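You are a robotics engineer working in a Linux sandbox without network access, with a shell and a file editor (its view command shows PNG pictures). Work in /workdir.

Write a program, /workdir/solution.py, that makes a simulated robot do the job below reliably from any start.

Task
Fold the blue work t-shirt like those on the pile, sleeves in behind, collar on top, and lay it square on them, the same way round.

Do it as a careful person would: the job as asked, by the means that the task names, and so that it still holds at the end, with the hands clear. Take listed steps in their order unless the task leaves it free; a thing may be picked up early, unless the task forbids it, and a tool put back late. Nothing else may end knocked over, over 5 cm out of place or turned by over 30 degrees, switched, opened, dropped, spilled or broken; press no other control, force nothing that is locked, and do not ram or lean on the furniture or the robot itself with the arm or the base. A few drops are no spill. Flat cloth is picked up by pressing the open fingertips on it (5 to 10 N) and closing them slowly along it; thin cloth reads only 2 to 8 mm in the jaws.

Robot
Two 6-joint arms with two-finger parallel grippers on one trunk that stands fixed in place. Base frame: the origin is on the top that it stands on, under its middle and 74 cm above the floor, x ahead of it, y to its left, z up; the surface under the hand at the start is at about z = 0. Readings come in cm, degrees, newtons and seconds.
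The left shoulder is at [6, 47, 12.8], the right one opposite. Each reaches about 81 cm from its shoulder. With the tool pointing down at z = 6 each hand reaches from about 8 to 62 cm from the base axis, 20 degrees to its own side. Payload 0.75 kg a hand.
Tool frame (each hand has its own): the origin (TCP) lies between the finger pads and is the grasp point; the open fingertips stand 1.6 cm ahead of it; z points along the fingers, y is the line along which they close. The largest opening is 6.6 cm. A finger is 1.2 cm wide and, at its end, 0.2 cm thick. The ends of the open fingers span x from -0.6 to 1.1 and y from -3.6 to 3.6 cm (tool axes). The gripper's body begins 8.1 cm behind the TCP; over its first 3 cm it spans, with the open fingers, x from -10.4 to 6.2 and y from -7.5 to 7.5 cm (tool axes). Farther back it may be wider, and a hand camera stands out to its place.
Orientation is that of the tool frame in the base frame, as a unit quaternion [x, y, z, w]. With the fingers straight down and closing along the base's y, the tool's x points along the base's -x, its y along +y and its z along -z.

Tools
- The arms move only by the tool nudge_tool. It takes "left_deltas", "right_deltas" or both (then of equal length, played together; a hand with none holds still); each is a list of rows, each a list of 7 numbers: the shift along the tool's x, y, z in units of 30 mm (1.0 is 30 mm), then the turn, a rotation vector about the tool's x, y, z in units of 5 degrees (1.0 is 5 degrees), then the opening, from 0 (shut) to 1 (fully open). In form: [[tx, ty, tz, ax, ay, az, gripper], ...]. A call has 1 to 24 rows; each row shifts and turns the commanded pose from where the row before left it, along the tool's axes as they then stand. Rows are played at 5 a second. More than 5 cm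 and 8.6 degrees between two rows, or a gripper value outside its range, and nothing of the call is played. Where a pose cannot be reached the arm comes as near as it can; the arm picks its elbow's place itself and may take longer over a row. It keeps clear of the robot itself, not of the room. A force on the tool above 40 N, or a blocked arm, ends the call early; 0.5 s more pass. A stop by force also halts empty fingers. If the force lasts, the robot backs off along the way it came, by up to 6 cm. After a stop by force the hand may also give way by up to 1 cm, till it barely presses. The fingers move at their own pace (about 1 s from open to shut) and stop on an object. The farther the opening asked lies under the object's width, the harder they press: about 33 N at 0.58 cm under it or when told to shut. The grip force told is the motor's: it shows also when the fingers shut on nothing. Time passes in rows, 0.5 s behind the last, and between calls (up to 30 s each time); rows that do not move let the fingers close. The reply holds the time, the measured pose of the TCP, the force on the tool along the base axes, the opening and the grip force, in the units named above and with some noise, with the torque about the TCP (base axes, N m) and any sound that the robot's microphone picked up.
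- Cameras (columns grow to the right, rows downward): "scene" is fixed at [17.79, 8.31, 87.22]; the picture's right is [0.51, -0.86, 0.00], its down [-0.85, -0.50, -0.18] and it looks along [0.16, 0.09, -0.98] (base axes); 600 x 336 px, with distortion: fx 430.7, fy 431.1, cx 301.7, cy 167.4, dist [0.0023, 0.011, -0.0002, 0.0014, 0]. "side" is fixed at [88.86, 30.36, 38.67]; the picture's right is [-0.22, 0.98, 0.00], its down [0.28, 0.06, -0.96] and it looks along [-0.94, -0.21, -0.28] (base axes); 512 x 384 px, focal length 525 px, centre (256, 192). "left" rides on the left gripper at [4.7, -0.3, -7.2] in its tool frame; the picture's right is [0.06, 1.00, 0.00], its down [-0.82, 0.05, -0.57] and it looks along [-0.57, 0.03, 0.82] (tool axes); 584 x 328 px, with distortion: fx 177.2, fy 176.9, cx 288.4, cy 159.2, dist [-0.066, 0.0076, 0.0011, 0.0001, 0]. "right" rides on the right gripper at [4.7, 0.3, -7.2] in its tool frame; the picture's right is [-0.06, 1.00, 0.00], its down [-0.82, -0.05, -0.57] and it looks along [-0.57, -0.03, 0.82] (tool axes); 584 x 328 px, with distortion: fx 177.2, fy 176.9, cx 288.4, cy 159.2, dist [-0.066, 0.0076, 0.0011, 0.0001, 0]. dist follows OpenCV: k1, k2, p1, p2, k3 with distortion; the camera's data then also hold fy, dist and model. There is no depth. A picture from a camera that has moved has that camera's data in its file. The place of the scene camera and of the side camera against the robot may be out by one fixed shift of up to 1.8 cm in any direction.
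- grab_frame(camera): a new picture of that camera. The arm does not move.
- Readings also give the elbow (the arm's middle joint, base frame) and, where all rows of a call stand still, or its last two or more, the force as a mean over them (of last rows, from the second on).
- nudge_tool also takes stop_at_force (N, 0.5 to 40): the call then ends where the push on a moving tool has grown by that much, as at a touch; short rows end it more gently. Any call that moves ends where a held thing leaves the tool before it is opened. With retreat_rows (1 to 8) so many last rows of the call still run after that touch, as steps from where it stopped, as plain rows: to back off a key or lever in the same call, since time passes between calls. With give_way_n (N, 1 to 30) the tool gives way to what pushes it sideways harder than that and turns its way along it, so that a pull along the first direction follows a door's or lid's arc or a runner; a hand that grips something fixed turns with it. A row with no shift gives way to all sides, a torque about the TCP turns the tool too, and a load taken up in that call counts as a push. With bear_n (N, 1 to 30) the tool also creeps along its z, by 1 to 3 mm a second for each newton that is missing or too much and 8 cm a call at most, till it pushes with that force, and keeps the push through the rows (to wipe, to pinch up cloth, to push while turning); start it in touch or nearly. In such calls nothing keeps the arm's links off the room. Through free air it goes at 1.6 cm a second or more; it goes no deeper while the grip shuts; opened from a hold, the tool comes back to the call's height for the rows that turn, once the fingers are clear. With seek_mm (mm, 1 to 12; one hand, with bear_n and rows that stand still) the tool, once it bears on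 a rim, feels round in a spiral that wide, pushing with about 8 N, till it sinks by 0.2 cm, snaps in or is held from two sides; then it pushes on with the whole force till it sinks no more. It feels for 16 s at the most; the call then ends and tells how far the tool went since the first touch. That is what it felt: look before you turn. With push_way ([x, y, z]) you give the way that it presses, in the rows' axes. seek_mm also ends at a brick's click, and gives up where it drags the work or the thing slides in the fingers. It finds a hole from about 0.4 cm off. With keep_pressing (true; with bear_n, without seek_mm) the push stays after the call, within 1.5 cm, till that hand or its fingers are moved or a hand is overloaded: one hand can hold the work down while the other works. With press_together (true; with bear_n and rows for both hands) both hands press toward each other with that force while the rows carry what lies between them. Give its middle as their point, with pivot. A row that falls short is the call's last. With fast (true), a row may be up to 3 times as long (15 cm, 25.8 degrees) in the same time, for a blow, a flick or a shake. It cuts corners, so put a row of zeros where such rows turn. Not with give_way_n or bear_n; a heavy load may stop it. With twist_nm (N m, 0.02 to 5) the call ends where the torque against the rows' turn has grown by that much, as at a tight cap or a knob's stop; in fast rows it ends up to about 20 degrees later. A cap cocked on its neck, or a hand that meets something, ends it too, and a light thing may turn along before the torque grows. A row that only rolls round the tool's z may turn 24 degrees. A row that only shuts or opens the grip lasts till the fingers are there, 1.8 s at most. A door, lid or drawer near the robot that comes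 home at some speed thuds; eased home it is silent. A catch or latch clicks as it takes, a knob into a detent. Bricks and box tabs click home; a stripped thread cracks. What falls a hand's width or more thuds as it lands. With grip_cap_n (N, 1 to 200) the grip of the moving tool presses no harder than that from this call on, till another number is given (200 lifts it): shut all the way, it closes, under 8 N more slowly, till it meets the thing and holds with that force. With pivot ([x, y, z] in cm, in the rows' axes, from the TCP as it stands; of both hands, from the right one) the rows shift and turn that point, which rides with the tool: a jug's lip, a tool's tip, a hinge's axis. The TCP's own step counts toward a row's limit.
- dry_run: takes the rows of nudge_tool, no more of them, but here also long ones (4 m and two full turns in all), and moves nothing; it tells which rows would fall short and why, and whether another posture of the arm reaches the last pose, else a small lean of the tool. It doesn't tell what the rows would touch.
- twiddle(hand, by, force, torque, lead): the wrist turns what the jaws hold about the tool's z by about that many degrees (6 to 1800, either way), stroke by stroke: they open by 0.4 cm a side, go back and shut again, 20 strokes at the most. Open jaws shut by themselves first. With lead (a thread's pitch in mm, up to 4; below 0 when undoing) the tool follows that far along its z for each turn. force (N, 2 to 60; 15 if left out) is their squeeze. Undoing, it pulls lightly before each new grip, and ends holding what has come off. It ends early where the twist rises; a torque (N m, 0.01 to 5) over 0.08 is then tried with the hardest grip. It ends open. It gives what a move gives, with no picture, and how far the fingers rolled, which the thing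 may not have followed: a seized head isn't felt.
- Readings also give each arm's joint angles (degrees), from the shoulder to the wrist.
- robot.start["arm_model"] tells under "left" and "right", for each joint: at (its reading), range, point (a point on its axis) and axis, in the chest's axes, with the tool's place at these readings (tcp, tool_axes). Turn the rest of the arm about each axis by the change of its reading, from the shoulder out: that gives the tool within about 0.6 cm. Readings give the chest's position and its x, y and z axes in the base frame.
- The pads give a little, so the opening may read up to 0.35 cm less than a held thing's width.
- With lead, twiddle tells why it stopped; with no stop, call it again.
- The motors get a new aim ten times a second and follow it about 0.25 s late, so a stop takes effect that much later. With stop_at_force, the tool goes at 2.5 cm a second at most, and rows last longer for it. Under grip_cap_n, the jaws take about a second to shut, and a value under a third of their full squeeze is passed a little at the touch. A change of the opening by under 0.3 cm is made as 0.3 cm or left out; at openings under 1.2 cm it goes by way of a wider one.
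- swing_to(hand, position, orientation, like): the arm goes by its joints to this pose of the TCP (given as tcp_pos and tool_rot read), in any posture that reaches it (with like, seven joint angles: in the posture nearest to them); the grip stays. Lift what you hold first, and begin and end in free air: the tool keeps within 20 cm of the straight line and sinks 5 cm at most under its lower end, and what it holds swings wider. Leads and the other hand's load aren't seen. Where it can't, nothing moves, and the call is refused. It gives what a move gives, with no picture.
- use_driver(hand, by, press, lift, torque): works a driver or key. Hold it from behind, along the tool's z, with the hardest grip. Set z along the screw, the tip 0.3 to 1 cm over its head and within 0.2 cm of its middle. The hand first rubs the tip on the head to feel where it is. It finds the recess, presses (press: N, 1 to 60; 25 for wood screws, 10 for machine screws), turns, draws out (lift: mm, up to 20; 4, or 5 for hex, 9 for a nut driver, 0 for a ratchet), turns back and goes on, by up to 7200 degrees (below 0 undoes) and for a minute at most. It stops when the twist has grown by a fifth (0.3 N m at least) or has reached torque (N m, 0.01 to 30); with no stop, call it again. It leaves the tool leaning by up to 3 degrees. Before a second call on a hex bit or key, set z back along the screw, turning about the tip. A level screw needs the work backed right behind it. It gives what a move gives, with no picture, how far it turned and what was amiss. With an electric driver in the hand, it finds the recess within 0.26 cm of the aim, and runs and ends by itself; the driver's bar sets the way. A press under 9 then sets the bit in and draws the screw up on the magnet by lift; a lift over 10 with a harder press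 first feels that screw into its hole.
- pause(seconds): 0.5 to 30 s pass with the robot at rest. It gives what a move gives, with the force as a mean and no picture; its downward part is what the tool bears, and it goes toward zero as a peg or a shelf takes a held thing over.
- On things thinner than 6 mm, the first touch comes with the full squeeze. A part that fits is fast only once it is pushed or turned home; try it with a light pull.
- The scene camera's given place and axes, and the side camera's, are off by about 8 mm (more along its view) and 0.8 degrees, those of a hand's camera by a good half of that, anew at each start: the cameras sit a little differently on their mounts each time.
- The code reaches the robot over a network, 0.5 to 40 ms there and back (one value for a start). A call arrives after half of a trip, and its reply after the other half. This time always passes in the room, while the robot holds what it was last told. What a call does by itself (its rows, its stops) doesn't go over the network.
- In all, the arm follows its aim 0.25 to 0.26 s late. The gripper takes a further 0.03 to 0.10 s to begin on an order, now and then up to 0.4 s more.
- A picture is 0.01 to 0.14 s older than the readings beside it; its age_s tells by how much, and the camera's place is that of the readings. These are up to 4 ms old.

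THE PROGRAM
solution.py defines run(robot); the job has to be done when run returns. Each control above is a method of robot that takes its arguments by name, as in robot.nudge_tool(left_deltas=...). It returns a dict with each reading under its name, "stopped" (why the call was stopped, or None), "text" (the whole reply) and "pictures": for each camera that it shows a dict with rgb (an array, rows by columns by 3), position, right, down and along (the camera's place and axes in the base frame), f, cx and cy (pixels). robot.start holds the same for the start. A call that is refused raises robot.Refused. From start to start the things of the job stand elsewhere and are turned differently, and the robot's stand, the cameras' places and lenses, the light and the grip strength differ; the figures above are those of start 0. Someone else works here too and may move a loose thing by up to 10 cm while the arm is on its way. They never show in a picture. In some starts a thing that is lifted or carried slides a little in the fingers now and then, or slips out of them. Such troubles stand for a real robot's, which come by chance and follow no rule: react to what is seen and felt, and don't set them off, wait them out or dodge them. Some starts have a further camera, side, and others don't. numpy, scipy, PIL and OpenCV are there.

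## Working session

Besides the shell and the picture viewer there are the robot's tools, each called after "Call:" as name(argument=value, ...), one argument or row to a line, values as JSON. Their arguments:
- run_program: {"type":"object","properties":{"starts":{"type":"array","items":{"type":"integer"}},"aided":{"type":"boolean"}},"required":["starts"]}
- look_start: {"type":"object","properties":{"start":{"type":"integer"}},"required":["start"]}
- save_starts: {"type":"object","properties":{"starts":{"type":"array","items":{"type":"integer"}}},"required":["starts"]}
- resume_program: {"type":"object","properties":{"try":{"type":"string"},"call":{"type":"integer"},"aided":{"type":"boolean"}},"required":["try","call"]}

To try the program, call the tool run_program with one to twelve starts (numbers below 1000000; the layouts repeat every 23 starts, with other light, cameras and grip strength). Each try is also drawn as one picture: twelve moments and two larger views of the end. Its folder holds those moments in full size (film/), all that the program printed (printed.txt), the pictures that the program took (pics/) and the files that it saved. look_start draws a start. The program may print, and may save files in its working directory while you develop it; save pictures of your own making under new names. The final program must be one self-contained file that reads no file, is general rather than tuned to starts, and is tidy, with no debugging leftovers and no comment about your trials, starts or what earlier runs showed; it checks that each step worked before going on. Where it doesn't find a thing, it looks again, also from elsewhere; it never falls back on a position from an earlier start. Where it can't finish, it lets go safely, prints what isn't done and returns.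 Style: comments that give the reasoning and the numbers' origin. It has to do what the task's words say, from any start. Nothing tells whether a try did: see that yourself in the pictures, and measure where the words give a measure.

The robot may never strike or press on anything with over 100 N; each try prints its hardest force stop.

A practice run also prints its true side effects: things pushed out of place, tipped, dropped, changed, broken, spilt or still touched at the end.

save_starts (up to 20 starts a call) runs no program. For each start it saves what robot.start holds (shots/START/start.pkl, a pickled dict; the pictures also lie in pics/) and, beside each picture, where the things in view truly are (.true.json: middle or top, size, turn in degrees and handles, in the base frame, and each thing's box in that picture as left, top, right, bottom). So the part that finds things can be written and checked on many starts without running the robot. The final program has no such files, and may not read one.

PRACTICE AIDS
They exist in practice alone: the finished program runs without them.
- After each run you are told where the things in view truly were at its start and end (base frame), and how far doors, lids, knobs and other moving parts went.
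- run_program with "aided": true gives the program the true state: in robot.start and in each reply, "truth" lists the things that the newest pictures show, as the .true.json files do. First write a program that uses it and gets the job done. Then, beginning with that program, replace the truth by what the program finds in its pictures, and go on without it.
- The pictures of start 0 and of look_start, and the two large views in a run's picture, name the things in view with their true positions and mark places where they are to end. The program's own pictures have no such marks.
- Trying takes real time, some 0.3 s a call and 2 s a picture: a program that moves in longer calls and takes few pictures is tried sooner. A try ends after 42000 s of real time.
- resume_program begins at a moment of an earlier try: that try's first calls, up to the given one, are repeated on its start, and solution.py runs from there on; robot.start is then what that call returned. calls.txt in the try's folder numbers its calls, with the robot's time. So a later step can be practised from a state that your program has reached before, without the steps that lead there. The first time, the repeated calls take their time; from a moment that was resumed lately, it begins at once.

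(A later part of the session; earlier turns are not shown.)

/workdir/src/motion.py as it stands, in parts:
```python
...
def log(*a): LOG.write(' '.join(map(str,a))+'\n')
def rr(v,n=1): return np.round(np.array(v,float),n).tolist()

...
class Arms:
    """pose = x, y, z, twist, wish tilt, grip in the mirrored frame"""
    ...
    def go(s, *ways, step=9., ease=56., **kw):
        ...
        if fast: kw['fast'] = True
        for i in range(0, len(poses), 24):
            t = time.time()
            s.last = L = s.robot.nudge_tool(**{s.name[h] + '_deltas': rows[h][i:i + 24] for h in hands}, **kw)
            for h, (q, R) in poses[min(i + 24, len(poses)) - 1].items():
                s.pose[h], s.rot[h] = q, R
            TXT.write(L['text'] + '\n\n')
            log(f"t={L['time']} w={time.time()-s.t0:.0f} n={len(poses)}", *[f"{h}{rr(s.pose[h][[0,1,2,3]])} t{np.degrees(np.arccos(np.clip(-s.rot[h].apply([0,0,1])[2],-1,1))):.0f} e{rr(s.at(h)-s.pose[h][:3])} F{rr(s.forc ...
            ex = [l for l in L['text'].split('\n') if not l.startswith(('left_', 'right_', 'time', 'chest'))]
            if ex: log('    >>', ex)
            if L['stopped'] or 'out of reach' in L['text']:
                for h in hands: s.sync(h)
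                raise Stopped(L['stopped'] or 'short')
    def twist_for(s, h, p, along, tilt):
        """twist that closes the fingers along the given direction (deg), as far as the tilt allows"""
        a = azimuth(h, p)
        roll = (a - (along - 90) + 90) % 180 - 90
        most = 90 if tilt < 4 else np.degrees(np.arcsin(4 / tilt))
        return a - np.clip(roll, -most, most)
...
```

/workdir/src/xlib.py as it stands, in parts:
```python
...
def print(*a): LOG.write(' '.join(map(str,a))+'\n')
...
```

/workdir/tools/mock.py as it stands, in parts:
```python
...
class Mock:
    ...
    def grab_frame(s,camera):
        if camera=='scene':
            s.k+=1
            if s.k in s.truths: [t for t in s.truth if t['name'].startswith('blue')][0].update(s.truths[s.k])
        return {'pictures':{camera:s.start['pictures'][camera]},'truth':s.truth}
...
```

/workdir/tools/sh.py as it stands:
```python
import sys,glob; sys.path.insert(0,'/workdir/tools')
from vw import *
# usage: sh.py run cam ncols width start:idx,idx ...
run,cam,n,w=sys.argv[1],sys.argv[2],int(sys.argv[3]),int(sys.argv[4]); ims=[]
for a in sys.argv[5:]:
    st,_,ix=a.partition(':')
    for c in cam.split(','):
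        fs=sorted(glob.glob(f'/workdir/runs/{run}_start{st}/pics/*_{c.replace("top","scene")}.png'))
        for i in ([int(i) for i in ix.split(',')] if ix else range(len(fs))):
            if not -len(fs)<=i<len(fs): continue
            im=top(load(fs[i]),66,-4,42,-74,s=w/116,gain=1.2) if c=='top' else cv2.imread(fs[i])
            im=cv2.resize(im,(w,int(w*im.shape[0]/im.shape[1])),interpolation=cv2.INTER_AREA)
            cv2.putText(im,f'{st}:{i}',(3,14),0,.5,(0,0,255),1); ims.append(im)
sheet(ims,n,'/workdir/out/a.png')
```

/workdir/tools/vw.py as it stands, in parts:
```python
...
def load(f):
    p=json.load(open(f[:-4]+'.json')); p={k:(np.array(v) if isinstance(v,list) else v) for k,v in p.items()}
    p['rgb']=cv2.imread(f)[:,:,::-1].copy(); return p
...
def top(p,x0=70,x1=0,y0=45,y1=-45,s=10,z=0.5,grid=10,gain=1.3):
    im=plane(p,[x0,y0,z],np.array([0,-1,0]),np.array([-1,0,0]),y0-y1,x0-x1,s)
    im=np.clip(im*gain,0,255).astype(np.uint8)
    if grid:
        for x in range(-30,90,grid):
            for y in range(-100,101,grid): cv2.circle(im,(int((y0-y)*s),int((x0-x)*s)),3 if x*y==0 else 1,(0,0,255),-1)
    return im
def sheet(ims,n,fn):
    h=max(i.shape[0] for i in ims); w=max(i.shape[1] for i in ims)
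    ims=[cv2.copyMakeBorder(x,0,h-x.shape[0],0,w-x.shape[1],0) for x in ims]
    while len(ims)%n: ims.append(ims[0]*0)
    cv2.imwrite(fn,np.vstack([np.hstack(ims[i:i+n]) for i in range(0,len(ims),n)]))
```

View /workdir/out/a.png

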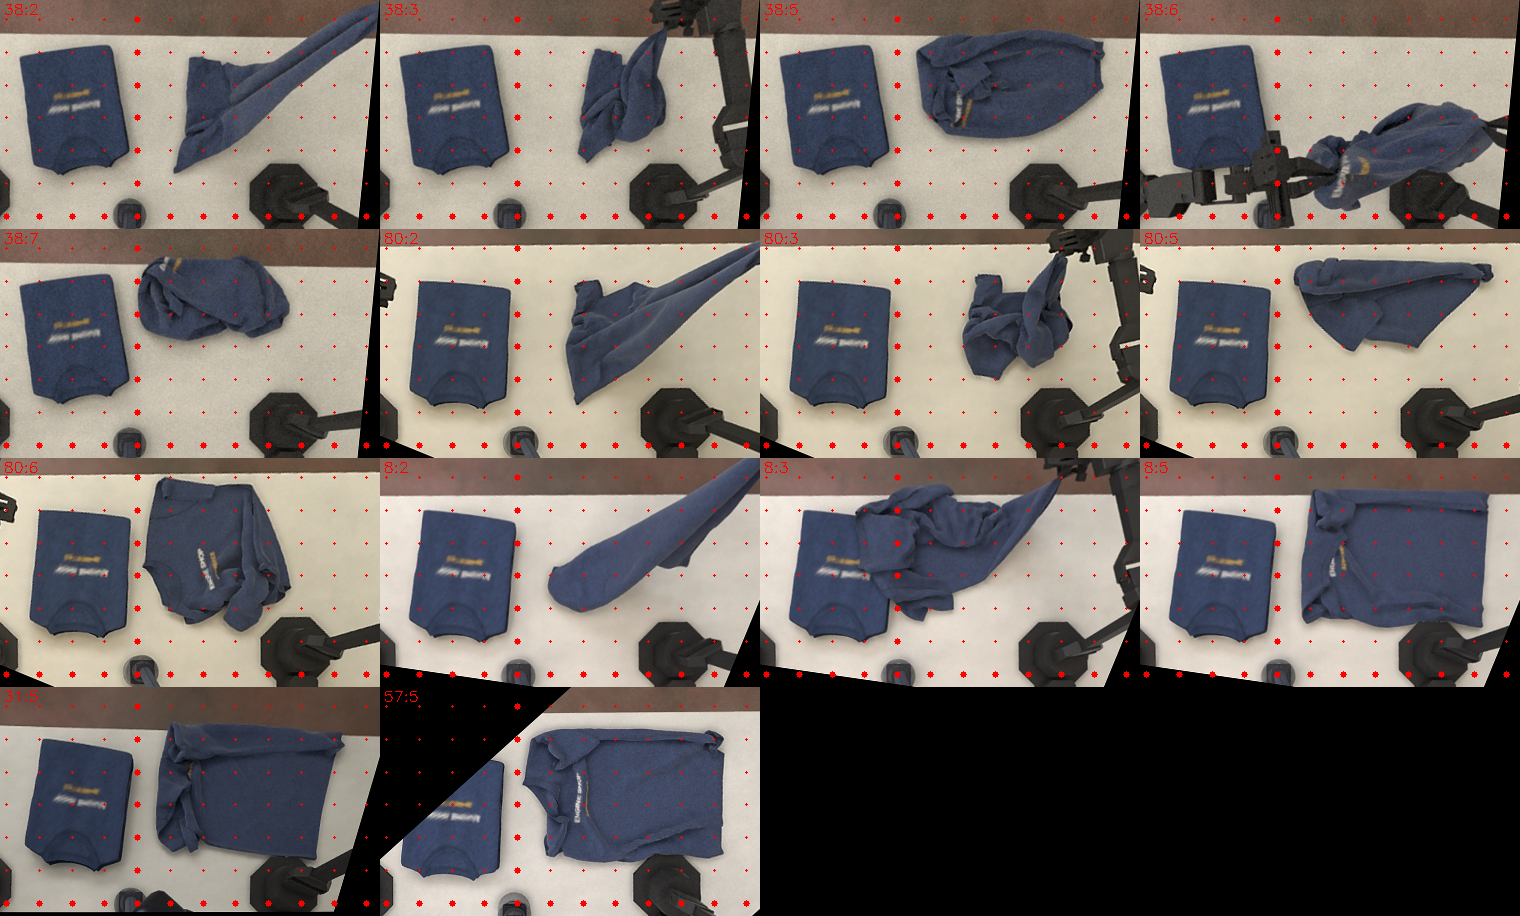

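```bash
cd /workdir; python - <<'E'
s=open('src/motion.py').read()
s=s.replace("ex = [l for l in L['text'].split('\\n') if not l.startswith(('left_', 'right_', 'time', 'chest'))]","ex = [l for l in L['text'].split('\\n') if not l.startswith(('left', 'right', 'time', 'chest','stops so')) or 'reach' in l]")
open('src/motion.py','w').write(s)
E
cat > solution.py <<'E'
import sys,os; sys.path.insert(0,'/workdir/src')
from motion import *
import pickle
def run(robot):
    try: run_(robot)
    except Stopped as e: log('STOPPED',e)
def unit(v): v=np.array(v,float); return v/np.linalg.norm(v)
def ang(v): return np.degrees(np.arctan2(v[1],v[0]))
def run_(robot):
    st=int(os.getcwd().split('start')[-1])
    T={}; out=[]
    def look(tag,*cams):
        pics={}
        for c in cams:
            r=robot.grab_frame(camera=c); pics[c]=r['pictures'][c]
            for t in r.get('truth',[]):
                if t['name'].startswith('blue'): T['tee']=t
                elif t['name'].startswith('folded'): T[int(t['centre'][2]//2)]=t
        log('  #',tag,[(T[k]['centre'][:2],T[k]['yaw']) for k in (2,1,0) if k in T])
        out.append((tag,pics,dict(T),{k:v for k,v in a.last.items() if k not in('pictures','truth')} if a else None)); pickle.dump(out,open('survey.pkl','wb'))
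    a=None
    look('start','scene','left','right')
    side=1 if 2 not in T or T[2]['centre'][1]>0 else -1
    a=Arms(robot,side); M=a.mirror
    a.go({h:[None,None,max(30,a.pose[h][2])] for h in (P,N)})
    a.go({P:[30,52,38,0,0,1],N:[30,-52,38,0,0,1]},step=12); look('park','scene')
    for q in [(28,72,39,-90),(30,54,40,-90),(28,34,40,-90),(26,14,39,-90)]:
        a.go({P:[q[0],q[1],q[2],q[3],0,1],N:[q[0],-q[1],q[2],-q[3],0,1]} if q[1]<70 else {P:[q[0],q[1],q[2],q[3],0,1]},step=12); look(f'view{q}','left','right')
    a.go({N:[30,-52,38,0,0,1],P:[30,40,30,0,0,1]},step=12)
    def pile(): return M(T[2]['centre'])[:2], side*((T[2]['yaw'])%180-90)
    home=pile()[0]
    def push(d,lengthwise):
        c,yaw=pile(); e=np.array([np.cos(np.radians(yaw)),np.sin(np.radians(yaw))]); f=np.array([-e[1],e[0]])
        n,half=(e,17) if lengthwise else (f,14.3)
        n=n*np.sign(n@d); w=unit(d); p=c-w*(half+1)/(w@n)
        tw=a.twist_for(P,p,ang(n)+90,0); s=p-4*n
        a.go({P:[*s,14,tw,0,1]},{P:[*s,3.5]},ease=58.5)
        a.go({P:[*p,3.5]},{P:[*(p+d),3.5]},{'n':2},step=2.5,ease=58.5)
        a.go({P:[*(p+d-3*n),4]},{P:[None,None,20]},{P:[30,50,38,0]},ease=58.5)
        log('   wanted',rr(c+d)); look('pushed','scene',a.name[P])
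    if home[1]<45:
        if home[0]<35: push(np.array([37.5-home[0],0]),True)
        push(np.array([37.5,51])-pile()[0],False)
    push(np.array([36,18])-pile()[0] if home[1]<45 else np.array([36,40])-pile()[0],False)
    d=home-pile()[0]
    if abs(d[1])>2: push(np.array([0,d[1]]),False)
    d=home-pile()[0]
    if abs(d[0])>2: push(np.array([d[0],0]),True)
E
python - <<'E'
import sys; sys.path.insert(0,'/workdir/tools')
import mock
mock.go(8)
E
grep -v '#' /tmp/mock_start8/log.txt | sed -E 's/ e\[[^]]*\] F\[[^]]*\]//g' | head -14
```

```text
t=0.7 w=0 n=1 P[30.1, 47.0, 32.5, 0.1] t0 o6.6 N[33.9, -46.1, 33.0, 0.1] t0 o6.6
t=1.4 w=0 n=1 P[30.0, 52.0, 38.0, 0.0] t0 o6.6 N[30.0, -52.0, 38.0, 0.0] t0 o6.6
t=3.1 w=0 n=6 P[28.0, 72.0, 39.0, -90.0] t3 o6.6
t=4.8 w=0 n=6 P[30.0, 54.0, 40.0, -90.0] t4 o6.6 N[30.0, -54.0, 40.0, 90.0] t4 o6.6
t=5.7 w=0 n=2 P[28.0, 34.0, 40.0, -90.0] t4 o6.6 N[28.0, -34.0, 40.0, 90.0] t4 o6.6
t=6.6 w=0 n=2 P[26.0, 14.0, 39.0, -90.0] t15 o6.6 N[26.0, -14.0, 39.0, 90.0] t14 o6.6
t=8.7 w=0 n=8 P[30.0, 40.0, 30.0, 0.0] t0 o6.6 N[30.0, -52.0, 38.0, 0.0] t0 o6.6
t=10.6 w=0 n=7 P[6.6, 16.5, 3.5, -8.0] t0 o6.6
t=12.7 w=0 n=8 P[19.3, 15.9, 3.5, -8.0] t0 o6.6
t=14.8 w=0 n=8 P[30.0, 50.0, 38.0, 0.0] t0 o6.6
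   wanted [37.5, 15.9]
t=17.1 w=0 n=9 P[24.4, -3.0, 3.5, -98.0] t0 o6.6
t=21.4 w=0 n=19 P[33.8, 36.1, 3.5, -98.0] t0 o6.6
t=23.7 w=0 n=9 P[30.0, 50.0, 38.0, 0.0] t0 o6.6
```

Call:
run_program(
  starts=[8,9,3,14,16,4,6,7],
  aided=true,
)

```text
start 8: the program ran to its end; ended at 27 s after 30 calls; force stops 0; side effects: tee pile was pushed out of place; picture: runs/009_start8/film.png
truly, at the start (base frame, cm): blue work t-shirt middle [28.5, -20.9, 4.4], its own corners (two of the hem, then the upper outer ends) [[26.8, -27.7, 0.1], [34.8, -8.3, 0.9], [36.2, -18.4, 0.1], [33.8, -21.5, 0.1]], the middle of its top edge [37.9, -17.4, 0.1], 14% lying open; folded blue t-shirt middle [28.7, 15.9, 4.9], turned 82.0 degrees; folded blue t-shirt middle [27.5, 16.1, 2.9], turned 83.0 degrees; folded blue t-shirt middle [28.2, 16.6, 0.9], turned 81.0 degrees
truly, at the end (base frame, cm): blue work t-shirt middle [28.5, -20.9, 4.4], its own corners (two of the hem, then the upper outer ends) [[26.8, -27.7, 0.1], [34.8, -8.3, 0.9], [36.2, -18.4, 0.1], [33.8, -21.5, 0.1]], the middle of its top edge [37.9, -17.4, 0.1], 14% lying open

start 9: the program ran to its end; ended at 44 s after 42 calls; force stops 1, the hardest at 40 N; side effects: tee pile was pushed out of place; picture: runs/009_start9/film.png
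truly, at the start (base frame, cm): blue work t-shirt middle [36.6, -12.4, 4.4], its own corners (two of the hem, then the upper outer ends) [[37.0, -19.4, 0.1], [39.0, 1.5, 0.8], [43.3, -7.8, 0.1], [41.8, -11.5, 0.1]], the middle of its top edge [44.7, -6.3, 0.1], 14% lying open; folded blue t-shirt middle [30.0, 20.6, 4.9], turned 73.0 degrees; folded blue t-shirt middle [28.9, 20.1, 2.9], turned 74.0 degrees; folded blue t-shirt middle [29.7, 20.3, 0.9], turned 72.0 degrees
truly, at the end (base frame, cm): blue work t-shirt middle [36.6, -12.4, 4.4], its own corners (two of the hem, then the upper outer ends) [[37.0, -19.4, 0.1], [39.0, 1.5, 0.8], [43.3, -7.8, 0.1], [41.8, -11.5, 0.1]], the middle of its top edge [44.7, -6.3, 0.1], 14% lying open

start 3: the program ran to its end; ended at 49 s after 44 calls; force stops 0; side effects: tee pile was pushed out of place; picture: runs/009_start3/film.png
truly, at the start (base frame, cm): blue work t-shirt middle [23.5, 16.2, 4.4], its own corners (two of the hem, then the upper outer ends) [[25.0, 23.0, 0.1], [17.5, 3.4, 0.9], [15.8, 13.5, 0.1], [18.2, 16.6, 0.1]], the middle of its top edge [14.2, 12.4, 0.1], 14% lying open; folded blue t-shirt middle [31.0, -23.1, 4.9], turned -101.0 degrees; folded blue t-shirt middle [32.1, -23.2, 2.9], turned -100.0 degrees; folded blue t-shirt middle [31.4, -23.4, 0.9], turned -102.0 degrees
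truly, at the end (base frame, cm): blue work t-shirt middle [23.5, 16.2, 4.4], its own corners (two of the hem, then the upper outer ends) [[25.0, 23.0, 0.1], [17.5, 3.4, 0.9], [15.8, 13.5, 0.1], [18.2, 16.6, 0.1]], the middle of its top edge [14.2, 12.4, 0.1], 14% lying open

start 14: the program ran to its end; ended at 42 s after 40 calls; force stops 1, the hardest at 41 N; side effects: tee pile was pushed out of place; picture: runs/009_start14/film.png
truly, at the start (base frame, cm): blue work t-shirt middle [22.0, 23.3, 4.4], its own corners (two of the hem, then the upper outer ends) [[22.9, 30.2, 0.1], [17.1, 10.1, 0.8], [14.6, 20.0, 0.1], [16.7, 23.3, 0.1]], the middle of its top edge [13.0, 18.7, 0.1], 14% lying open; folded blue t-shirt middle [28.6, -18.3, 4.9], turned -93.0 degrees; folded blue t-shirt middle [29.8, -18.0, 2.9], turned -92.0 degrees; folded blue t-shirt middle [29.2, -18.9, 0.9], turned -95.0 degrees
truly, at the end (base frame, cm): blue work t-shirt middle [22.0, 23.3, 4.4], its own corners (two of the hem, then the upper outer ends) [[22.9, 30.2, 0.1], [17.1, 10.1, 0.8], [14.6, 20.0, 0.1], [16.7, 23.3, 0.1]], the middle of its top edge [13.0, 18.7, 0.1], 14% lying open

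start 16: the program ran to its end; ended at 26 s after 29 calls; force stops 0; side effects: none; picture: runs/009_start16/film.png
truly, at the start (base frame, cm): blue work t-shirt middle [35.9, 14.9, 4.4], its own corners (two of the hem, then the upper outer ends) [[36.8, 7.9, 0.1], [37.2, 28.9, 0.8], [42.2, 20.0, 0.1], [41.0, 16.2, 0.1]], the middle of its top edge [43.4, 21.6, 0.1], 14% lying open; folded blue t-shirt middle [36.4, 63.4, 4.9], turned 89.0 degrees; folded blue t-shirt middle [35.3, 62.7, 2.9], turned 91.0 degrees
truly, at the end (base frame, cm): blue work t-shirt middle [35.3, 28.3, 2.7], its own corners (two of the hem, then the upper outer ends) [[35.3, 10.3, 0.2], [36.5, 38.0, 0.2], [41.6, 32.4, 0.9], [41.1, 16.5, 0.1]], the middle of its top edge [44.3, 35.0, 0.2], 22% lying open; folded blue t-shirt middle [36.5, 63.1, 4.9], turned 87.0 degrees; folded blue t-shirt middle [35.3, 63.1, 2.9], turned 89.0 degrees; folded blue t-shirt middle [35.9, 64.0, 0.9], turned 87.0 degrees

start 4: the program ran to its end; ended at 24 s after 29 calls; force stops 0; side effects: none; picture: runs/009_start4/film.png
truly, at the start (base frame, cm): blue work t-shirt middle [40.3, 4.9, 4.4], its own corners (two of the hem, then the upper outer ends) [[41.0, -2.0, 0.1], [41.9, 18.9, 0.8], [46.7, 9.9, 0.1], [45.4, 6.1, 0.1]], the middle of its top edge [48.0, 11.4, 0.1], 14% lying open; folded blue t-shirt middle [37.0, 54.0, 4.9], turned 95.0 degrees; folded blue t-shirt middle [36.0, 52.6, 2.9], turned 96.0 degrees
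truly, at the end (base frame, cm): blue work t-shirt middle [40.3, 4.9, 4.4], its own corners (two of the hem, then the upper outer ends) [[41.0, -2.0, 0.1], [41.9, 18.9, 0.8], [46.7, 9.9, 0.1], [45.4, 6.1, 0.1]], the middle of its top edge [48.0, 11.4, 0.1], 14% lying open; folded blue t-shirt middle [38.3, 53.4, 4.9], turned 100.0 degrees; folded blue t-shirt middle [37.3, 52.5, 2.9], turned 101.0 degrees; folded blue t-shirt middle [37.7, 52.9, 0.9], turned 98.0 degrees

start 6: the program ran to its end; ended at 15 s after 21 calls; force stops 1, the hardest at 44 N; side effects: tee pile was pushed out of place; tee pile is still touched; picture: runs/009_start6/film.png
truly, at the start (base frame, cm): blue work t-shirt middle [27.3, 21.1, 4.4], its own corners (two of the hem, then the upper outer ends) [[23.9, 15.0, 0.1], [36.7, 31.7, 0.8], [35.4, 21.5, 0.1], [32.2, 19.2, 0.1]], the middle of its top edge [37.3, 22.1, 0.1], 14% lying open
truly, at the end (base frame, cm): blue work t-shirt middle [27.3, 21.1, 4.4], its own corners (two of the hem, then the upper outer ends) [[23.9, 15.0, 0.1], [36.7, 31.7, 0.8], [35.4, 21.5, 0.1], [32.2, 19.2, 0.1]], the middle of its top edge [37.3, 22.1, 0.1], 14% lying open; folded blue t-shirt middle [32.7, 62.2, 0.9], turned 86.0 degrees; folded blue t-shirt middle [32.2, 61.4, 2.9], turned 88.0 degrees; folded blue t-shirt middle [34.2, 60.3, 4.9], turned 85.0 degrees

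start 7: the program ran to its end; ended at 38 s after 39 calls; force stops 0; side effects: tee pile was pushed out of place; picture: runs/009_start7/film.png
truly, at the start (base frame, cm): blue work t-shirt middle [35.7, -14.6, 4.4], its own corners (two of the hem, then the upper outer ends) [[37.1, -21.4, 0.1], [35.9, -0.4, 0.8], [41.6, -9.0, 0.1], [40.7, -12.8, 0.1]], the middle of its top edge [42.7, -7.3, 0.1], 14% lying open; folded blue t-shirt middle [35.5, 34.5, 4.9], turned 102.0 degrees; folded blue t-shirt middle [34.7, 33.7, 2.9], turned 103.0 degrees; folded blue t-shirt middle [35.1, 34.1, 0.9], turned 100.0 degrees
truly, at the end (base frame, cm): blue work t-shirt middle [35.7, -14.6, 4.4], its own corners (two of the hem, then the upper outer ends) [[37.1, -21.4, 0.1], [35.9, -0.4, 0.8], [41.6, -9.0, 0.1], [40.7, -12.8, 0.1]], the middle of its top edge [42.7, -7.3, 0.1], 14% lying open
```

```bash
cd /workdir; for s in 8 9 3 14 16 4 6 7; do echo == $s; grep -E 'park|pushed|wanted|>>|STOP|clip' runs/009_start$s/log.txt | sed -E 's/, \(\[.*//' | cut -c1-200 | tr '\n' ' '; echo; done; tail -22 runs/009_start4/log.txt | cut -c1-150;  tail -5 runs/009_start6/log.txt | cut -c1-150; python tools/sh.py 009 top 4 380 8:1,2,3,4 9:1,2,3,4 14:1,2,3,4
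```

```text
== 8
  # park [([28.7, 15.9], 82.0)    wanted [37.5, 15.9]   # pushed [([28.7, 15.9], 82.0)    wanted [37.5, 51.0]   # pushed [([28.7, 15.9], 82.0)     >> ["left hand out of reach, approached as far as the arm can: row 7 (row 7: the arm would meet the robot's body; short by 1.4 cm and 2.0 degrees)"] STOPPED short 
== 9
  # park [([30.0, 20.6], 73.0)    wanted [37.5, 20.6]   # pushed [([30.0, 20.6], 73.0)    wanted [37.5, 51.0]   # pushed [([53.2, 38.1], 20.0)    wanted [36.0, 18.0]   # pushed [([32.6, 26.2], 19.0)    wanted [32.6, 20.6]   # pushed [([32.6, 26.2], 19.0)    clipped P [89.2, 22.4, 14.0] [81.1, 24.8, 13.9]    clipped P [89.2, 22.4, 3.5] [80.3, 25.0, 4.5]    clipped P [87.9, 26.2, 3.5] [81.0, 28.0, 4.3]    clipped P [85.3, 26.2, 3.5] [81.0, 27.3, 4.0]    clipped P [85.3, 26.2, 3.5] [81.0, 27.3, 4.0]    clipped P [86.3, 23.4, 4.0] [80.3, 25.1, 4.7]    clipped P [86.3, 23.4, 20.0] [80.8, 25.0, 19.5]     >> ['stopped in row 5 (left hand): the force on the tool passed its limit at 40 N (the readings are from after the stop); the commanded pose is now the measured one'] STOPPED stopped in row 5 (left hand): the force on the tool passed its limit at 40 N (the readings are from after the stop); the commanded pose is now the measured one 
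== 3
  # park [([31.0, -23.1], -101.0)    wanted [37.5, 23.1]   # pushed [([38.3, -22.8], -98.0)    wanted [37.5, 51.0]   # pushed [([38.6, -50.9], -96.0)    wanted [36.0, 18.0]   # pushed [([38.6, -50.9], -96.0)    wanted [38.6, 23.1]   # pushed [([38.6, -50.9], -96.0)    wanted [31.0, 50.9]   # pushed [([38.6, -50.9], -96.0) 
== 14
  # park [([28.6, -18.3], -93.0)    wanted [37.5, 18.3]   # pushed [([28.6, -18.3], -93.0)    wanted [37.5, 51.0]   # pushed [([55.0, -43.1], -58.0)    wanted [36.0, 18.0]   # pushed [([55.0, -43.1], -58.0)    wanted [55.0, 18.3]   # pushed [([55.0, -43.1], -58.0)     >> ['stopped in row 9 (right hand): the force on the tool passed its limit at 41 N (the readings are from after the stop); the commanded pose is now the measured one'] STOPPED stopped in row 9 (right hand): the force on the tool passed its limit at 41 N (the readings are from after the stop); the commanded pose is now the measured one 
== 16
  # park [([36.4, 63.4], 89.0)    wanted [36.0, 40.0]   # pushed [([35.9, 39.8], 89.0)    wanted [35.9, 63.4]   # pushed [([36.5, 63.1], 87.0) 
== 4
  # park [([37.0, 54.0], 95.0)    wanted [36.0, 40.0]   # pushed [([37.9, 39.6], 101.0)    wanted [37.9, 54.0]   # pushed [([38.3, 53.4], 100.0) 
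== 6
  # park [([30.9, 70.3], 84.0)     >> ['stopped in row 9 (left hand): the force on the tool passed its limit at 44 N (the readings are from after the stop); the commanded pose is now the measured one'] STOPPED stopped in row 9 (left hand): the force on the tool passed its limit at 44 N (the readings are from after the stop); the commanded pose is now the measured one 
== 7
  # park [([35.5, 34.5], 102.0)    wanted [37.5, 51.0]   # pushed [([37.9, 50.9], 101.0)    wanted [36.0, 18.0]   # pushed [([37.9, 50.9], 101.0)    wanted [37.9, 34.5]   # pushed [([37.9, 50.9], 101.0)    wanted [35.5, 50.9]   # pushed [([37.9, 50.9], 101.0) 
t=0.8 w=0 n=1 P[31.3, 16.3, 30.0, -0.2] t0 e[-0.1, 0.1, -0.1] F[-8.0, 9.0, -8.0] o6.6 N[31.9, -15.0, 30.0, 0.5] t0 e[-0.1, -0.1, -0.1] F[-9.0, -10.0, 
t=2.2 w=1 n=4 P[30.0, 52.0, 38.0, 0.0] t0 e[-0.1, -0.0, -0.4] F[-7.0, -2.0, -10.0] o6.6 N[30.0, -52.0, 38.0, 0.0] t0 e[-0.4, -0.1, -0.5] F[-4.0, 0.0, 
  # park [([37.0, 54.0], 95.0), ([36.0, 52.6], 96.0), ([36.5, 53.6], 93.0)]
t=3.9 w=2 n=6 P[28.0, 72.0, 39.0, -90.0] t3 e[-0.2, 0.2, -0.7] F[-6.0, -8.0, -11.0] o6.6
  # view(28, 72, 39, -90) [([37.0, 54.0], 95.0), ([36.0, 52.6], 96.0), ([36.5, 53.6], 93.0)]
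t=5.7 w=4 n=6 P[30.0, 54.0, 40.0, -90.0] t4 e[0.2, 0.4, -0.2] F[8.0, 3.0, 8.0] o6.6 N[30.0, -54.0, 40.0, 90.0] t4 e[-0.3, -0.1, -0.4] F[-4.0, 2.0, -9.
  # view(30, 54, 40, -90) [([37.0, 54.0], 95.0), ([36.0, 52.6], 96.0), ([36.5, 53.6], 93.0)]
t=6.8 w=6 n=2 P[28.0, 34.0, 40.0, -90.0] t4 e[-0.2, 0.2, -0.2] F[-6.0, 4.0, -10.0] o6.6 N[28.0, -34.0, 40.0, 90.0] t4 e[-0.2, -0.3, -0.2] F[-7.0, -4.0
  # view(28, 34, 40, -90) [([37.0, 54.0], 95.0), ([36.0, 52.6], 96.0), ([36.5, 53.6], 93.0)]
t=7.8 w=7 n=2 P[26.0, 14.0, 39.0, -90.0] t15 e[-0.2, 0.2, 0.1] F[-6.0, 10.0, -12.0] o6.6 N[26.0, -14.0, 39.0, 90.0] t14 e[-0.2, -0.4, -0.0] F[-6.0, -1
  # view(26, 14, 39, -90) [([37.0, 54.0], 95.0), ([36.0, 52.6], 96.0), ([36.5, 53.6], 93.0)]
t=10.0 w=9 n=8 P[30.0, 40.0, 30.0, 0.0] t0 e[0.0, -0.1, -0.0] F[8.0, -2.0, 7.0] o6.6 N[30.0, -52.0, 38.0, 0.0] t0 e[-0.6, -0.0, -0.2] F[-5.0, 1.0, -5.
t=12.0 w=10 n=7 P[37.8, 73.4, 3.5, 95.0] t0 e[-0.0, -0.4, -0.2] F[2.0, 1.0, 4.0] o6.6
t=14.5 w=14 n=10 P[37.1, 55.5, 3.5, 95.0] t0 e[-0.1, -0.1, -0.5] F[10.0, 5.0, -3.0] o6.6
t=16.9 w=16 n=9 P[30.0, 50.0, 38.0, 0.0] t0 e[0.1, 0.3, -0.5] F[-1.0, -0.0, -7.0] o6.6
   wanted [36.0, 40.0]
  # pushed [([37.9, 39.6], 101.0), ([36.9, 39.6], 101.0), ([37.3, 40.0], 99.0)]
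t=18.9 w=19 n=7 P[38.7, 20.1, 3.5, -79.0] t0 e[0.1, -0.2, 0.8] F[2.0, -2.0, 4.0] o6.6
t=21.4 w=24 n=10 P[37.9, 38.4, 3.5, -79.0] t0 e[0.0, -0.6, -0.2] F[11.0, -4.0, -0.0] o6.6
t=23.7 w=25 n=9 P[30.0, 50.0, 38.0, 0.0] t0 e[0.0, 0.1, -0.4] F[-4.0, -1.0, -7.0] o6.6
   wanted [37.9, 54.0]
  # pushed [([38.3, 53.4], 100.0), ([37.3, 52.5], 101.0), ([37.7, 52.9], 98.0)]
t=10.1 w=9 n=8 P[30.0, 40.0, 30.0, 0.0] t0 e[-0.0, 0.1, 0.0] F[8.0, -2.0, 6.0] o6.59 N[30.0, -52.0, 38.0, 0.0] t0 e[0.0, -0.0, -0.0] F[-6.0, 1.0, -9.0
t=12.3 w=11 n=8 P[28.7, 89.9, 3.5, 84.0] t0 e[0.1, -0.1, -0.2] F[2.0, 1.0, 4.0] o6.59
t=14.6 w=14 n=17 P[33.4, 55.7, 3.5, 84.0] t0 e[-2.8, 20.4, 0.8] F[-7.0, -7.0, -0.0] o6.59
    >> ['stopped in row 9 (left hand): the force on the tool passed its limit at 44 N (the readings are from after the stop); the commanded pose is no
STOPPED stopped in row 9 (left hand): the force on the tool passed its limit at 44 N (the readings are from after the stop); the commanded pose is now
```

View /workdir/out/a.png

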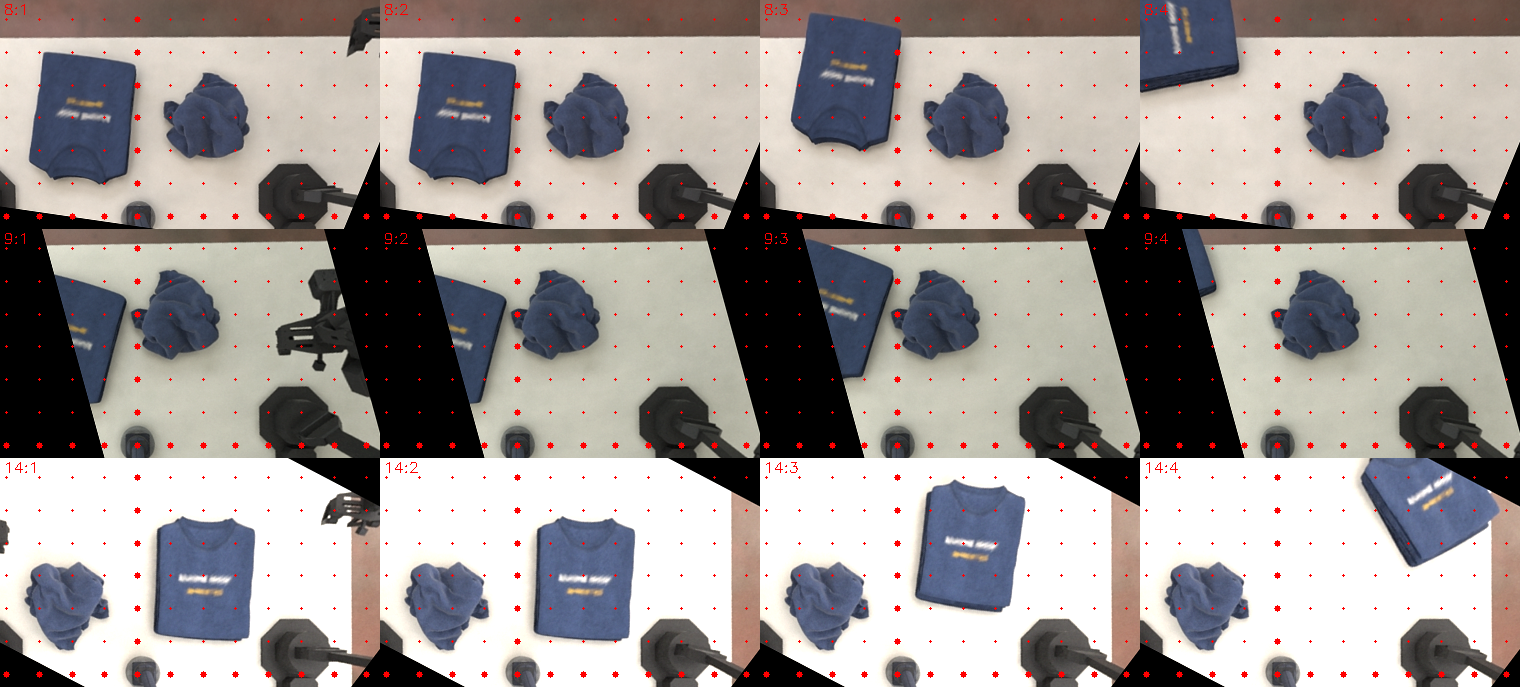

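```bash
cd /workdir; python -c "
import sys; sys.path.insert(0,'tools')
from vw import *
import pickle
ims=[]
for s in (6,9):
  d=pickle.load(open(f'runs/009_start{s}/survey.pkl','rb'))
  for tag,p,T,r in d[2:6]:
    im=p['left']['rgb'][:,:,::-1].copy(); im=cv2.resize(im,(400,225)); ims.append(im)
  for tag,p,T,r in d[2:6]:
    im=top(p['left'],70,-20,100,-25,s=3.2); ims.append(im)
sheet(ims,4,'out/a.png')
"
```

```text
(no output)
```

View /workdir/out/a.png

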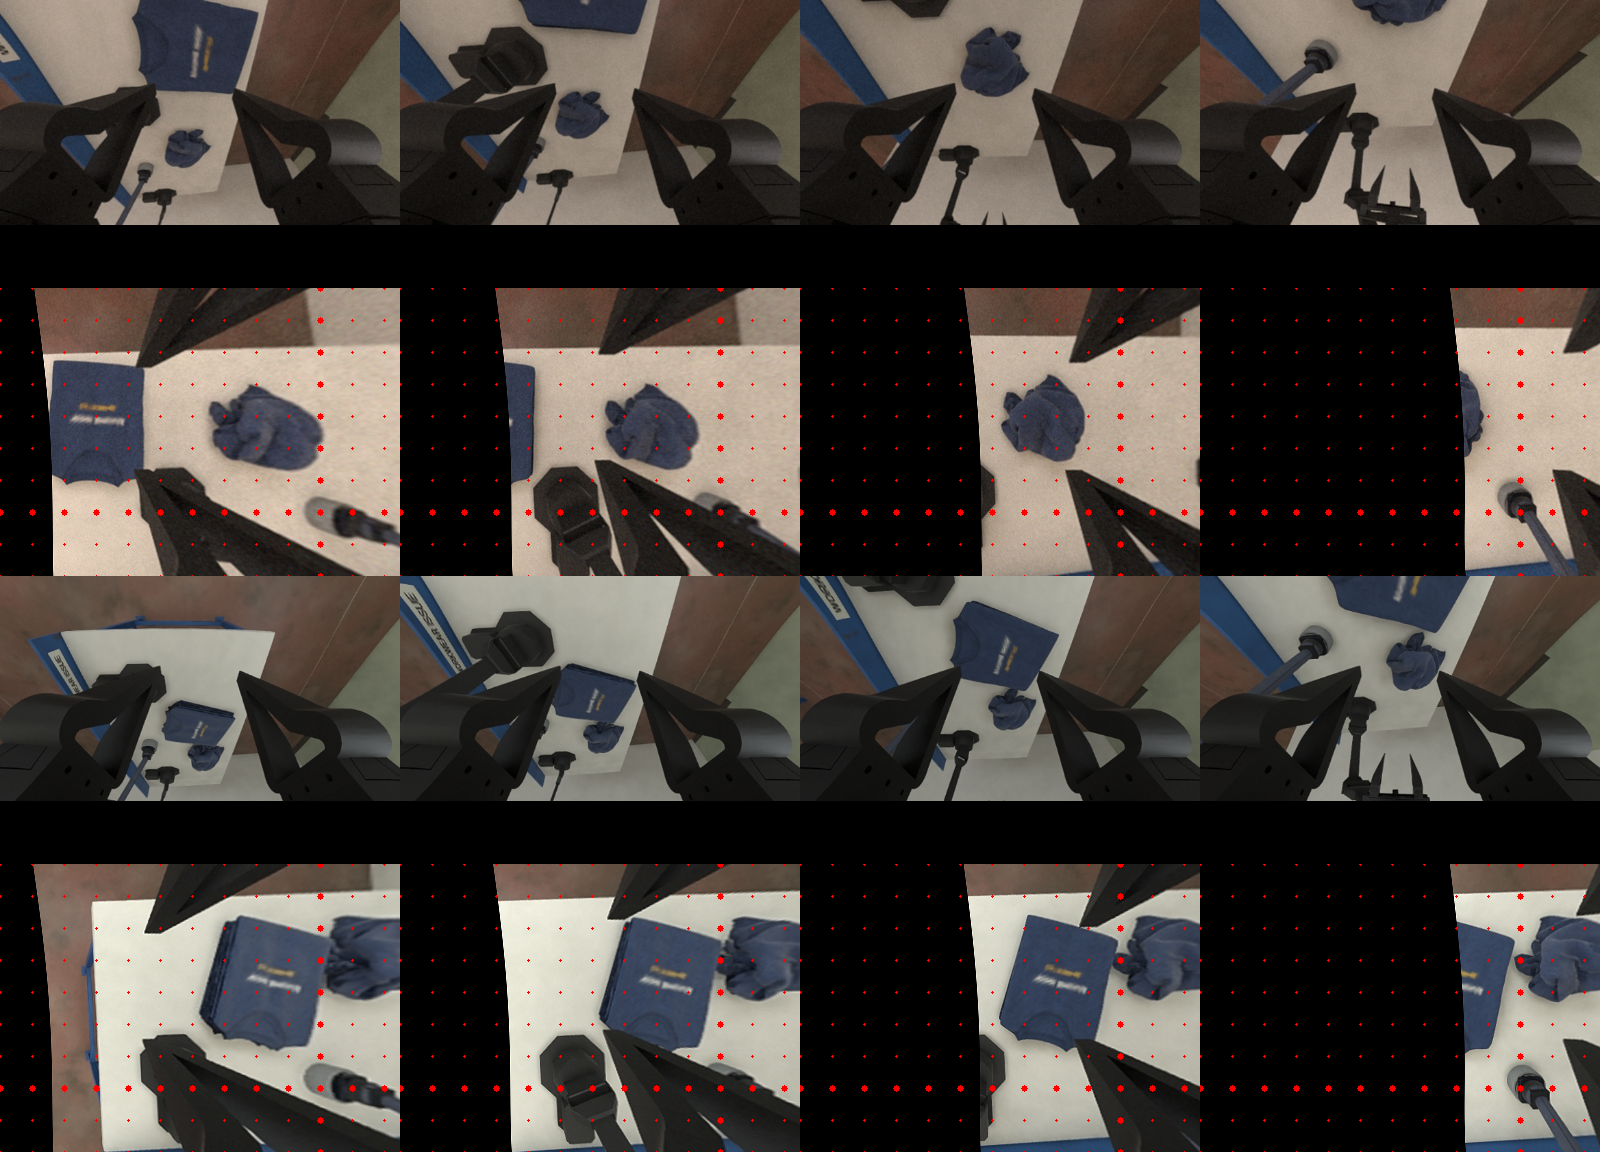

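```bash
cd /workdir; cat > src/vision.py <<'E'
import cv2, numpy as np
from scipy.optimize import least_squares
from scipy.spatial.transform import Rotation as Rot
from scipy import ndimage

UNSEEN, TABLE, CLOTH, BEYOND = 0, 1, 2, 3
PLATES = np.array([[6., 47.], [6., -47.]])
PLATE_HALF = 10.2
PX = 4.
MAP_X, MAP_Y = (-26., 82.), (-100., 100.)
GRID = np.stack(np.meshgrid(np.arange(*MAP_X, 1 / PX), np.arange(*MAP_Y, 1 / PX), indexing='ij'), -1)

def unit(v):
    v = np.asarray(v, float)
    return v / np.maximum(np.linalg.norm(v, axis=-1, keepdims=True), 1e-9)
def heading(deg):
    return np.stack([np.cos(np.radians(deg)), np.sin(np.radians(deg))], -1)
def angle(v):
    return float(np.degrees(np.arctan2(v[1], v[0])))
def cell(p):
    return (np.asarray(p, float)[..., :2] - [MAP_X[0], MAP_Y[0]]) * PX
def sample(image, p, order=0):
    return ndimage.map_coordinates(image, np.moveaxis(cell(p), -1, 0), order=order, mode='constant')

class View:
    def __init__(s, picture, side):
        s.flip = np.array([1., side, 1.])
        s.pos = np.array(picture['position'], float) * s.flip
        s.axes = np.array([picture[k] for k in ('right', 'down', 'along')], float) * s.flip
        s.focal = np.array([picture['f'], picture.get('fy', picture['f'])])
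        s.centre = np.array([picture['cx'], picture['cy']])
        s.dist = np.array(picture.get('dist', np.zeros(5)), float)
        rgb = cv2.GaussianBlur(np.asarray(picture['rgb'], np.float32), (0, 0), .7) + 3
        patch = s.read(rgb, GRID[cell([5, 0]).astype(int)[0]:cell([48, 0]).astype(int)[0]:4, 220:580:4], 0).reshape(-1, 3)
        patch = patch[patch.min(1) > 0]
        light = patch.sum(1)
        white = np.median(patch[light >= .8 * np.percentile(light, 95)], 0)
        s.rgb = rgb / white
        smooth = cv2.GaussianBlur(s.rgb, (0, 0), .8)
        blue, green = np.log(smooth[..., 2] / smooth[..., 0]), np.log(smooth[..., 1] / smooth[..., 0])
        light = s.rgb.mean(2)
        s.label = np.full(light.shape, UNSEEN, np.uint8)
        s.label[(blue < -.17) & (light > .15)] = BEYOND
        s.label[blue > .22] = CLOTH
        s.label[(blue > .22) & (green > .5)] = BEYOND
        s.label[(light > .64) & (np.abs(blue) < .17)] = TABLE
        s.edges = {k: s.outline(k) for k in (TABLE, CLOTH)}
    def mirror(s):
        s.pos, s.axes = s.pos * [1, -1, 1], s.axes * [1, -1, 1]
    def pixel(s, p, z):
        q = (np.concatenate([p[..., :2], np.full_like(p[..., :1], z)], -1) - s.pos) @ s.axes.T
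        xy = q[..., :2] / np.maximum(q[..., 2:], 1e-3)
        r = (xy * xy).sum(-1, keepdims=True)
        px = xy * (1 + s.dist[0] * r + s.dist[1] * r * r) * s.focal + s.centre
        return np.where(r < 6, px, -99).astype(np.float32)
    def read(s, image, p, z, how=cv2.INTER_LINEAR):
        return cv2.remap(image, s.pixel(p, z), None, how)
    def rays(s, px):
        K = np.array([[s.focal[0], 0, s.centre[0]], [0, s.focal[1], s.centre[1]], [0, 0, 1]])
        xy = cv2.undistortPoints(px.reshape(-1, 1, 2).astype(float), K, s.dist).reshape(-1, 2)
        return np.c_[xy, np.ones(len(xy))]
    def outline(s, kind):
        """Border of one kind: ray of each point, ray of a neighbour along the border and outside it, and what lies outside"""
        soft = cv2.GaussianBlur((s.label == kind).astype(np.float32), (0, 0), 1.2)
        gx, gy = cv2.Sobel(soft, cv2.CV_32F, 1, 0, scale=1 / 8), cv2.Sobel(soft, cv2.CV_32F, 0, 1, scale=1 / 8)
        inside = (soft > .5).astype(np.uint8)
        rim = inside > cv2.erode(inside, np.ones((3, 3), np.uint8))
        rim[:4], rim[-4:], rim[:, :4], rim[:, -4:] = 0, 0, 0, 0
        v, u = np.nonzero(rim & (np.hypot(gx, gy) > .15))
        if not len(v): v, u = np.array([5]), np.array([5])
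        g = np.c_[gx[v, u], gy[v, u]]
        out = -unit(g)
        px = np.c_[u, v] + out * ((soft[v, u] - .5) / np.maximum(np.linalg.norm(g, axis=1), .1))[:, None]
        beyond = ndimage.map_coordinates(s.label, (px + 3.5 * out).T[::-1], order=0, mode='nearest')
        return s.rays(px), s.rays(px + out[:, ::-1] * [1, -1]), s.rays(px + out), beyond
    def ground(s, rays, z, nudge=np.zeros(6)):
        d = rays @ s.axes @ Rot.from_rotvec(np.radians(nudge[:3])).as_matrix().T
        o = s.pos + nudge[3:]
        return o[:2] + d[:, :2] * ((o[2] - z) / np.maximum(-d[:, 2], .05))[:, None]
    def border(s, kind, z, nudge=np.zeros(6)):
        rays, along, out, beyond = s.edges[kind]
        p = s.ground(rays, z, nudge)
        t = unit(s.ground(along, z, nudge) - p)
        n = t[:, ::-1] * [1, -1]
        return p, n * np.sign(((s.ground(out, z, nudge) - p) * n).sum(1))[:, None], beyond
    def settle(s, nudge):
        s.axes, s.pos = s.axes @ Rot.from_rotvec(np.radians(nudge[:3])).as_matrix().T, s.pos + nudge[3:]

SIDES = np.array([[1., 0], [-1, 0], [0, 1], [0, -1]])
SIDE_FROM = (44., 0., 40., 40.)
OCTAGON = heading(np.array([-135., -90, -45, 0, 45, 90, 135]))

def mode(values, width):
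    v = np.sort(values)
    count = np.searchsorted(v, v + width) - np.arange(len(v))
    i = count.argmax()
    return float(np.median(v[i:i + count[i]])), int(count[i])

def register(views, spreads, table=None):
    """Correct the views' poses by the base plates and the table's edges."""
    fixed = table is not None
    table = np.array(table, float) if fixed else np.full(4, np.nan)
    x = np.zeros((len(views), 6))
    for gate in (6., 4., 2.5, 1.2, .7):
        found, seen = [], [[] for _ in SIDES]
        for i, v in enumerate(views):
            p, n, beyond = v.border(TABLE, .2, x[i])
            close = np.linalg.norm(p - v.pos[:2], axis=1) < 1.7 * v.pos[2]
            for centre in PLATES:
                for normal in OCTAGON:
                    d = p - centre
                    ok = close & (beyond == UNSEEN) & (n @ normal < -.95) & (np.abs(d @ [normal[1], -normal[0]]) < 3.2 + gate) & (np.abs(d @ normal - PLATE_HALF) < gate)
                    if ok.sum() >= 4:
                        middle, count = mode(d[ok] @ normal, 1.)
                        ok &= np.abs(d @ normal - middle) < .6
                        found.append((i, v.edges[TABLE][0][ok], normal, centre @ normal + PLATE_HALF, None, min(1, count / 15)))
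            for k, normal in enumerate(SIDES):
                ok = close & (beyond == BEYOND) & (n @ normal > .96) & (p @ normal > SIDE_FROM[k])
                if fixed:
                    ok &= np.abs(p @ normal - table[k]) < 2 * gate
                if ok.sum() >= 25:
                    middle, count = mode(p[ok] @ normal, gate)
                    ok &= np.abs(p @ normal - middle) < gate
                    if count >= 25:
                        found.append((i, v.edges[TABLE][0][ok], normal, None, k, 1.5))
                        seen[k].append(middle)
        if not fixed:
            table = np.array([np.median(m) if m else np.nan for m in seen])
        found = [(i, rays[::max(1, len(rays) // 25)], *rest) for i, rays, *rest in found]
        def residuals(z):
            nudges, sides = z[:-4].reshape(-1, 6), z[-4:]
            r = [((views[i].ground(rays, .2, nudges[i]) @ normal) - (at if k is None else sides[k])) * weight / .15 / np.sqrt(len(rays))
                 for i, rays, normal, at, k, weight in found]
            return np.concatenate(r + [(nudges / spreads).ravel(), (sides - np.nan_to_num(table)) * (20 if fixed else .01)])
        z = least_squares(residuals, np.r_[x.ravel(), np.nan_to_num(table)], loss='soft_l1', max_nfev=8).x
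        x = z[:-4].reshape(-1, 6)
        if not fixed:
            table = np.where(np.isnan(table), np.nan, z[-4:])
    for v, nudge in zip(views, x):
        v.settle(nudge)
    for i, v in enumerate(views):
        v.nudge = x[i]
        v.marks = (sum(f[0] == i and f[4] is None for f in found), sum(f[0] == i and f[4] is not None for f in found))
    return table
SCENE_SPREAD = np.array([.7, .7, .7, 1.2, 1.2, 1.6])
HAND_SPREAD = np.array([3., 3., 3., .6, .6, .6])
E
cat > tools/t_reg.py <<'E'
import sys,pickle,time; sys.path[:0]=['/workdir/src','/workdir/tools']
from vision import *
from vw import sheet
np.set_printoptions(precision=1,suppress=True,linewidth=200)
ims=[]
def topim(v,z=0.2):
    im=np.clip(v.read(v.rgb,GRID,z)*200,0,255).astype(np.uint8)[:,:,::-1]
    return im
for s in (8,9,3,14,16,4,6,7):
    d=pickle.load(open(f'/workdir/runs/009_start{s}/survey.pkl','rb'))
    t=time.time()
    V=[View(d[1][1]['scene'],1),View(d[3][1]['left'],1),View(d[3][1]['right'],1)]
    tb=register(V,np.array([SCENE_SPREAD,HAND_SPREAD,HAND_SPREAD]))
    print(s,tb,[(v.nudge,v.marks) for v in V],round(time.time()-t,1))
    im=np.stack([topim(v)[:,:,0]//2+topim(v)[:,:,2]//2 for v in V],-1)[::-1,::-1].copy()
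    ims.append(cv2.resize(im,None,fx=.9,fy=.9,interpolation=cv2.INTER_AREA))
sheet(ims,2,'/workdir/out/a.png')
E
python tools/t_reg.py
```

```text
8 [54.7  nan 65.   nan] [(array([ 0. ,  0.1, -0.3,  0.8, -0.4, -1.7]), (12, 2)), (array([ 0.2,  1.7,  0.6, -0.2, -0.1, -0.3]), (5, 2)), (array([-2. , -0.7, -3.9, -1. , -0.1, -0.5]), (6, 1))] 0.4
9 [59.1 18.9  nan  nan] [(array([ 0.2,  0. , -0.6, -1.5, -1.5, -3.4]), (7, 1)), (array([-0.9, -0.1, -2.4,  0. ,  0.5, -0.6]), (6, 2)), (array([-0.7,  0.2,  1.3, -0.7,  0.3, -0.9]), (6, 1))] 0.3
3 [nan  5. nan 75.] [(array([-0.6,  0.3, -0.5, -1. ,  0.3, -0.4]), (14, 2)), (array([ 1.7,  0.5, -0.1, -0.2,  0.1, -0.2]), (5, 1)), (array([ 0.8, -3.9,  5.5, -0. , -0.1, -0.1]), (5, 1))] 0.4
14 [ nan  5.   nan 64.8] [(array([ 0.5,  0.2, -0.2, -0.4,  0.2,  1.1]), (11, 2)), (array([-1.4,  0.6, -2.7, -0.2,  0.1, -0.3]), (5, 1)), (array([ 0.9, -0.7, -3.4, -0.2,  0.1, -0.8]), (6, 2))] 0.4
16 [59.5  nan  nan 59.7] [(array([-0.8, -0. ,  0.4,  0. ,  0.3, -1.4]), (11, 0)), (array([ 1. , -0. ,  0.6, -0.1, -0. , -0.3]), (5, 1)), (array([-0.1, -1.5,  4.3, -0.6,  0.8, -0.1]), (4, 2))] 0.3
4 [59.1 19.   nan  nan] [(array([-0. ,  0.1, -0.3,  0.3,  0.3, -0. ]), (8, 1)), (array([ 0.1, -3.1,  1.1, -0.8, -0. , -0.6]), (5, 2)), (array([-1.5,  1.7,  2.4, -0.2,  0.3, -0.7]), (5, 1))] 0.3
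6 [54.5  nan  nan 54.8] [(array([-0.9, -0. ,  0.3,  0.9,  1.9, -0.1]), (8, 2)), (array([-2.5, -3.2, -2. , -0.3, -0.1, -0.1]), (6, 1)), (array([-1.2, -0.2, -0.5,  0.1,  0.9, -0.8]), (3, 2))] 0.3
7 [59.3 29.4  nan  nan] [(array([ 0. ,  0.2, -0. , -0.1, -0.2, -0.1]), (6, 1)), (array([-0.1, -2. ,  0.2, -0.2, -0.3, -1.7]), (4, 2)), (array([-0.8, -0.6,  1. , -0.7,  0.1, -0.6]), (5, 1))] 0.5
```

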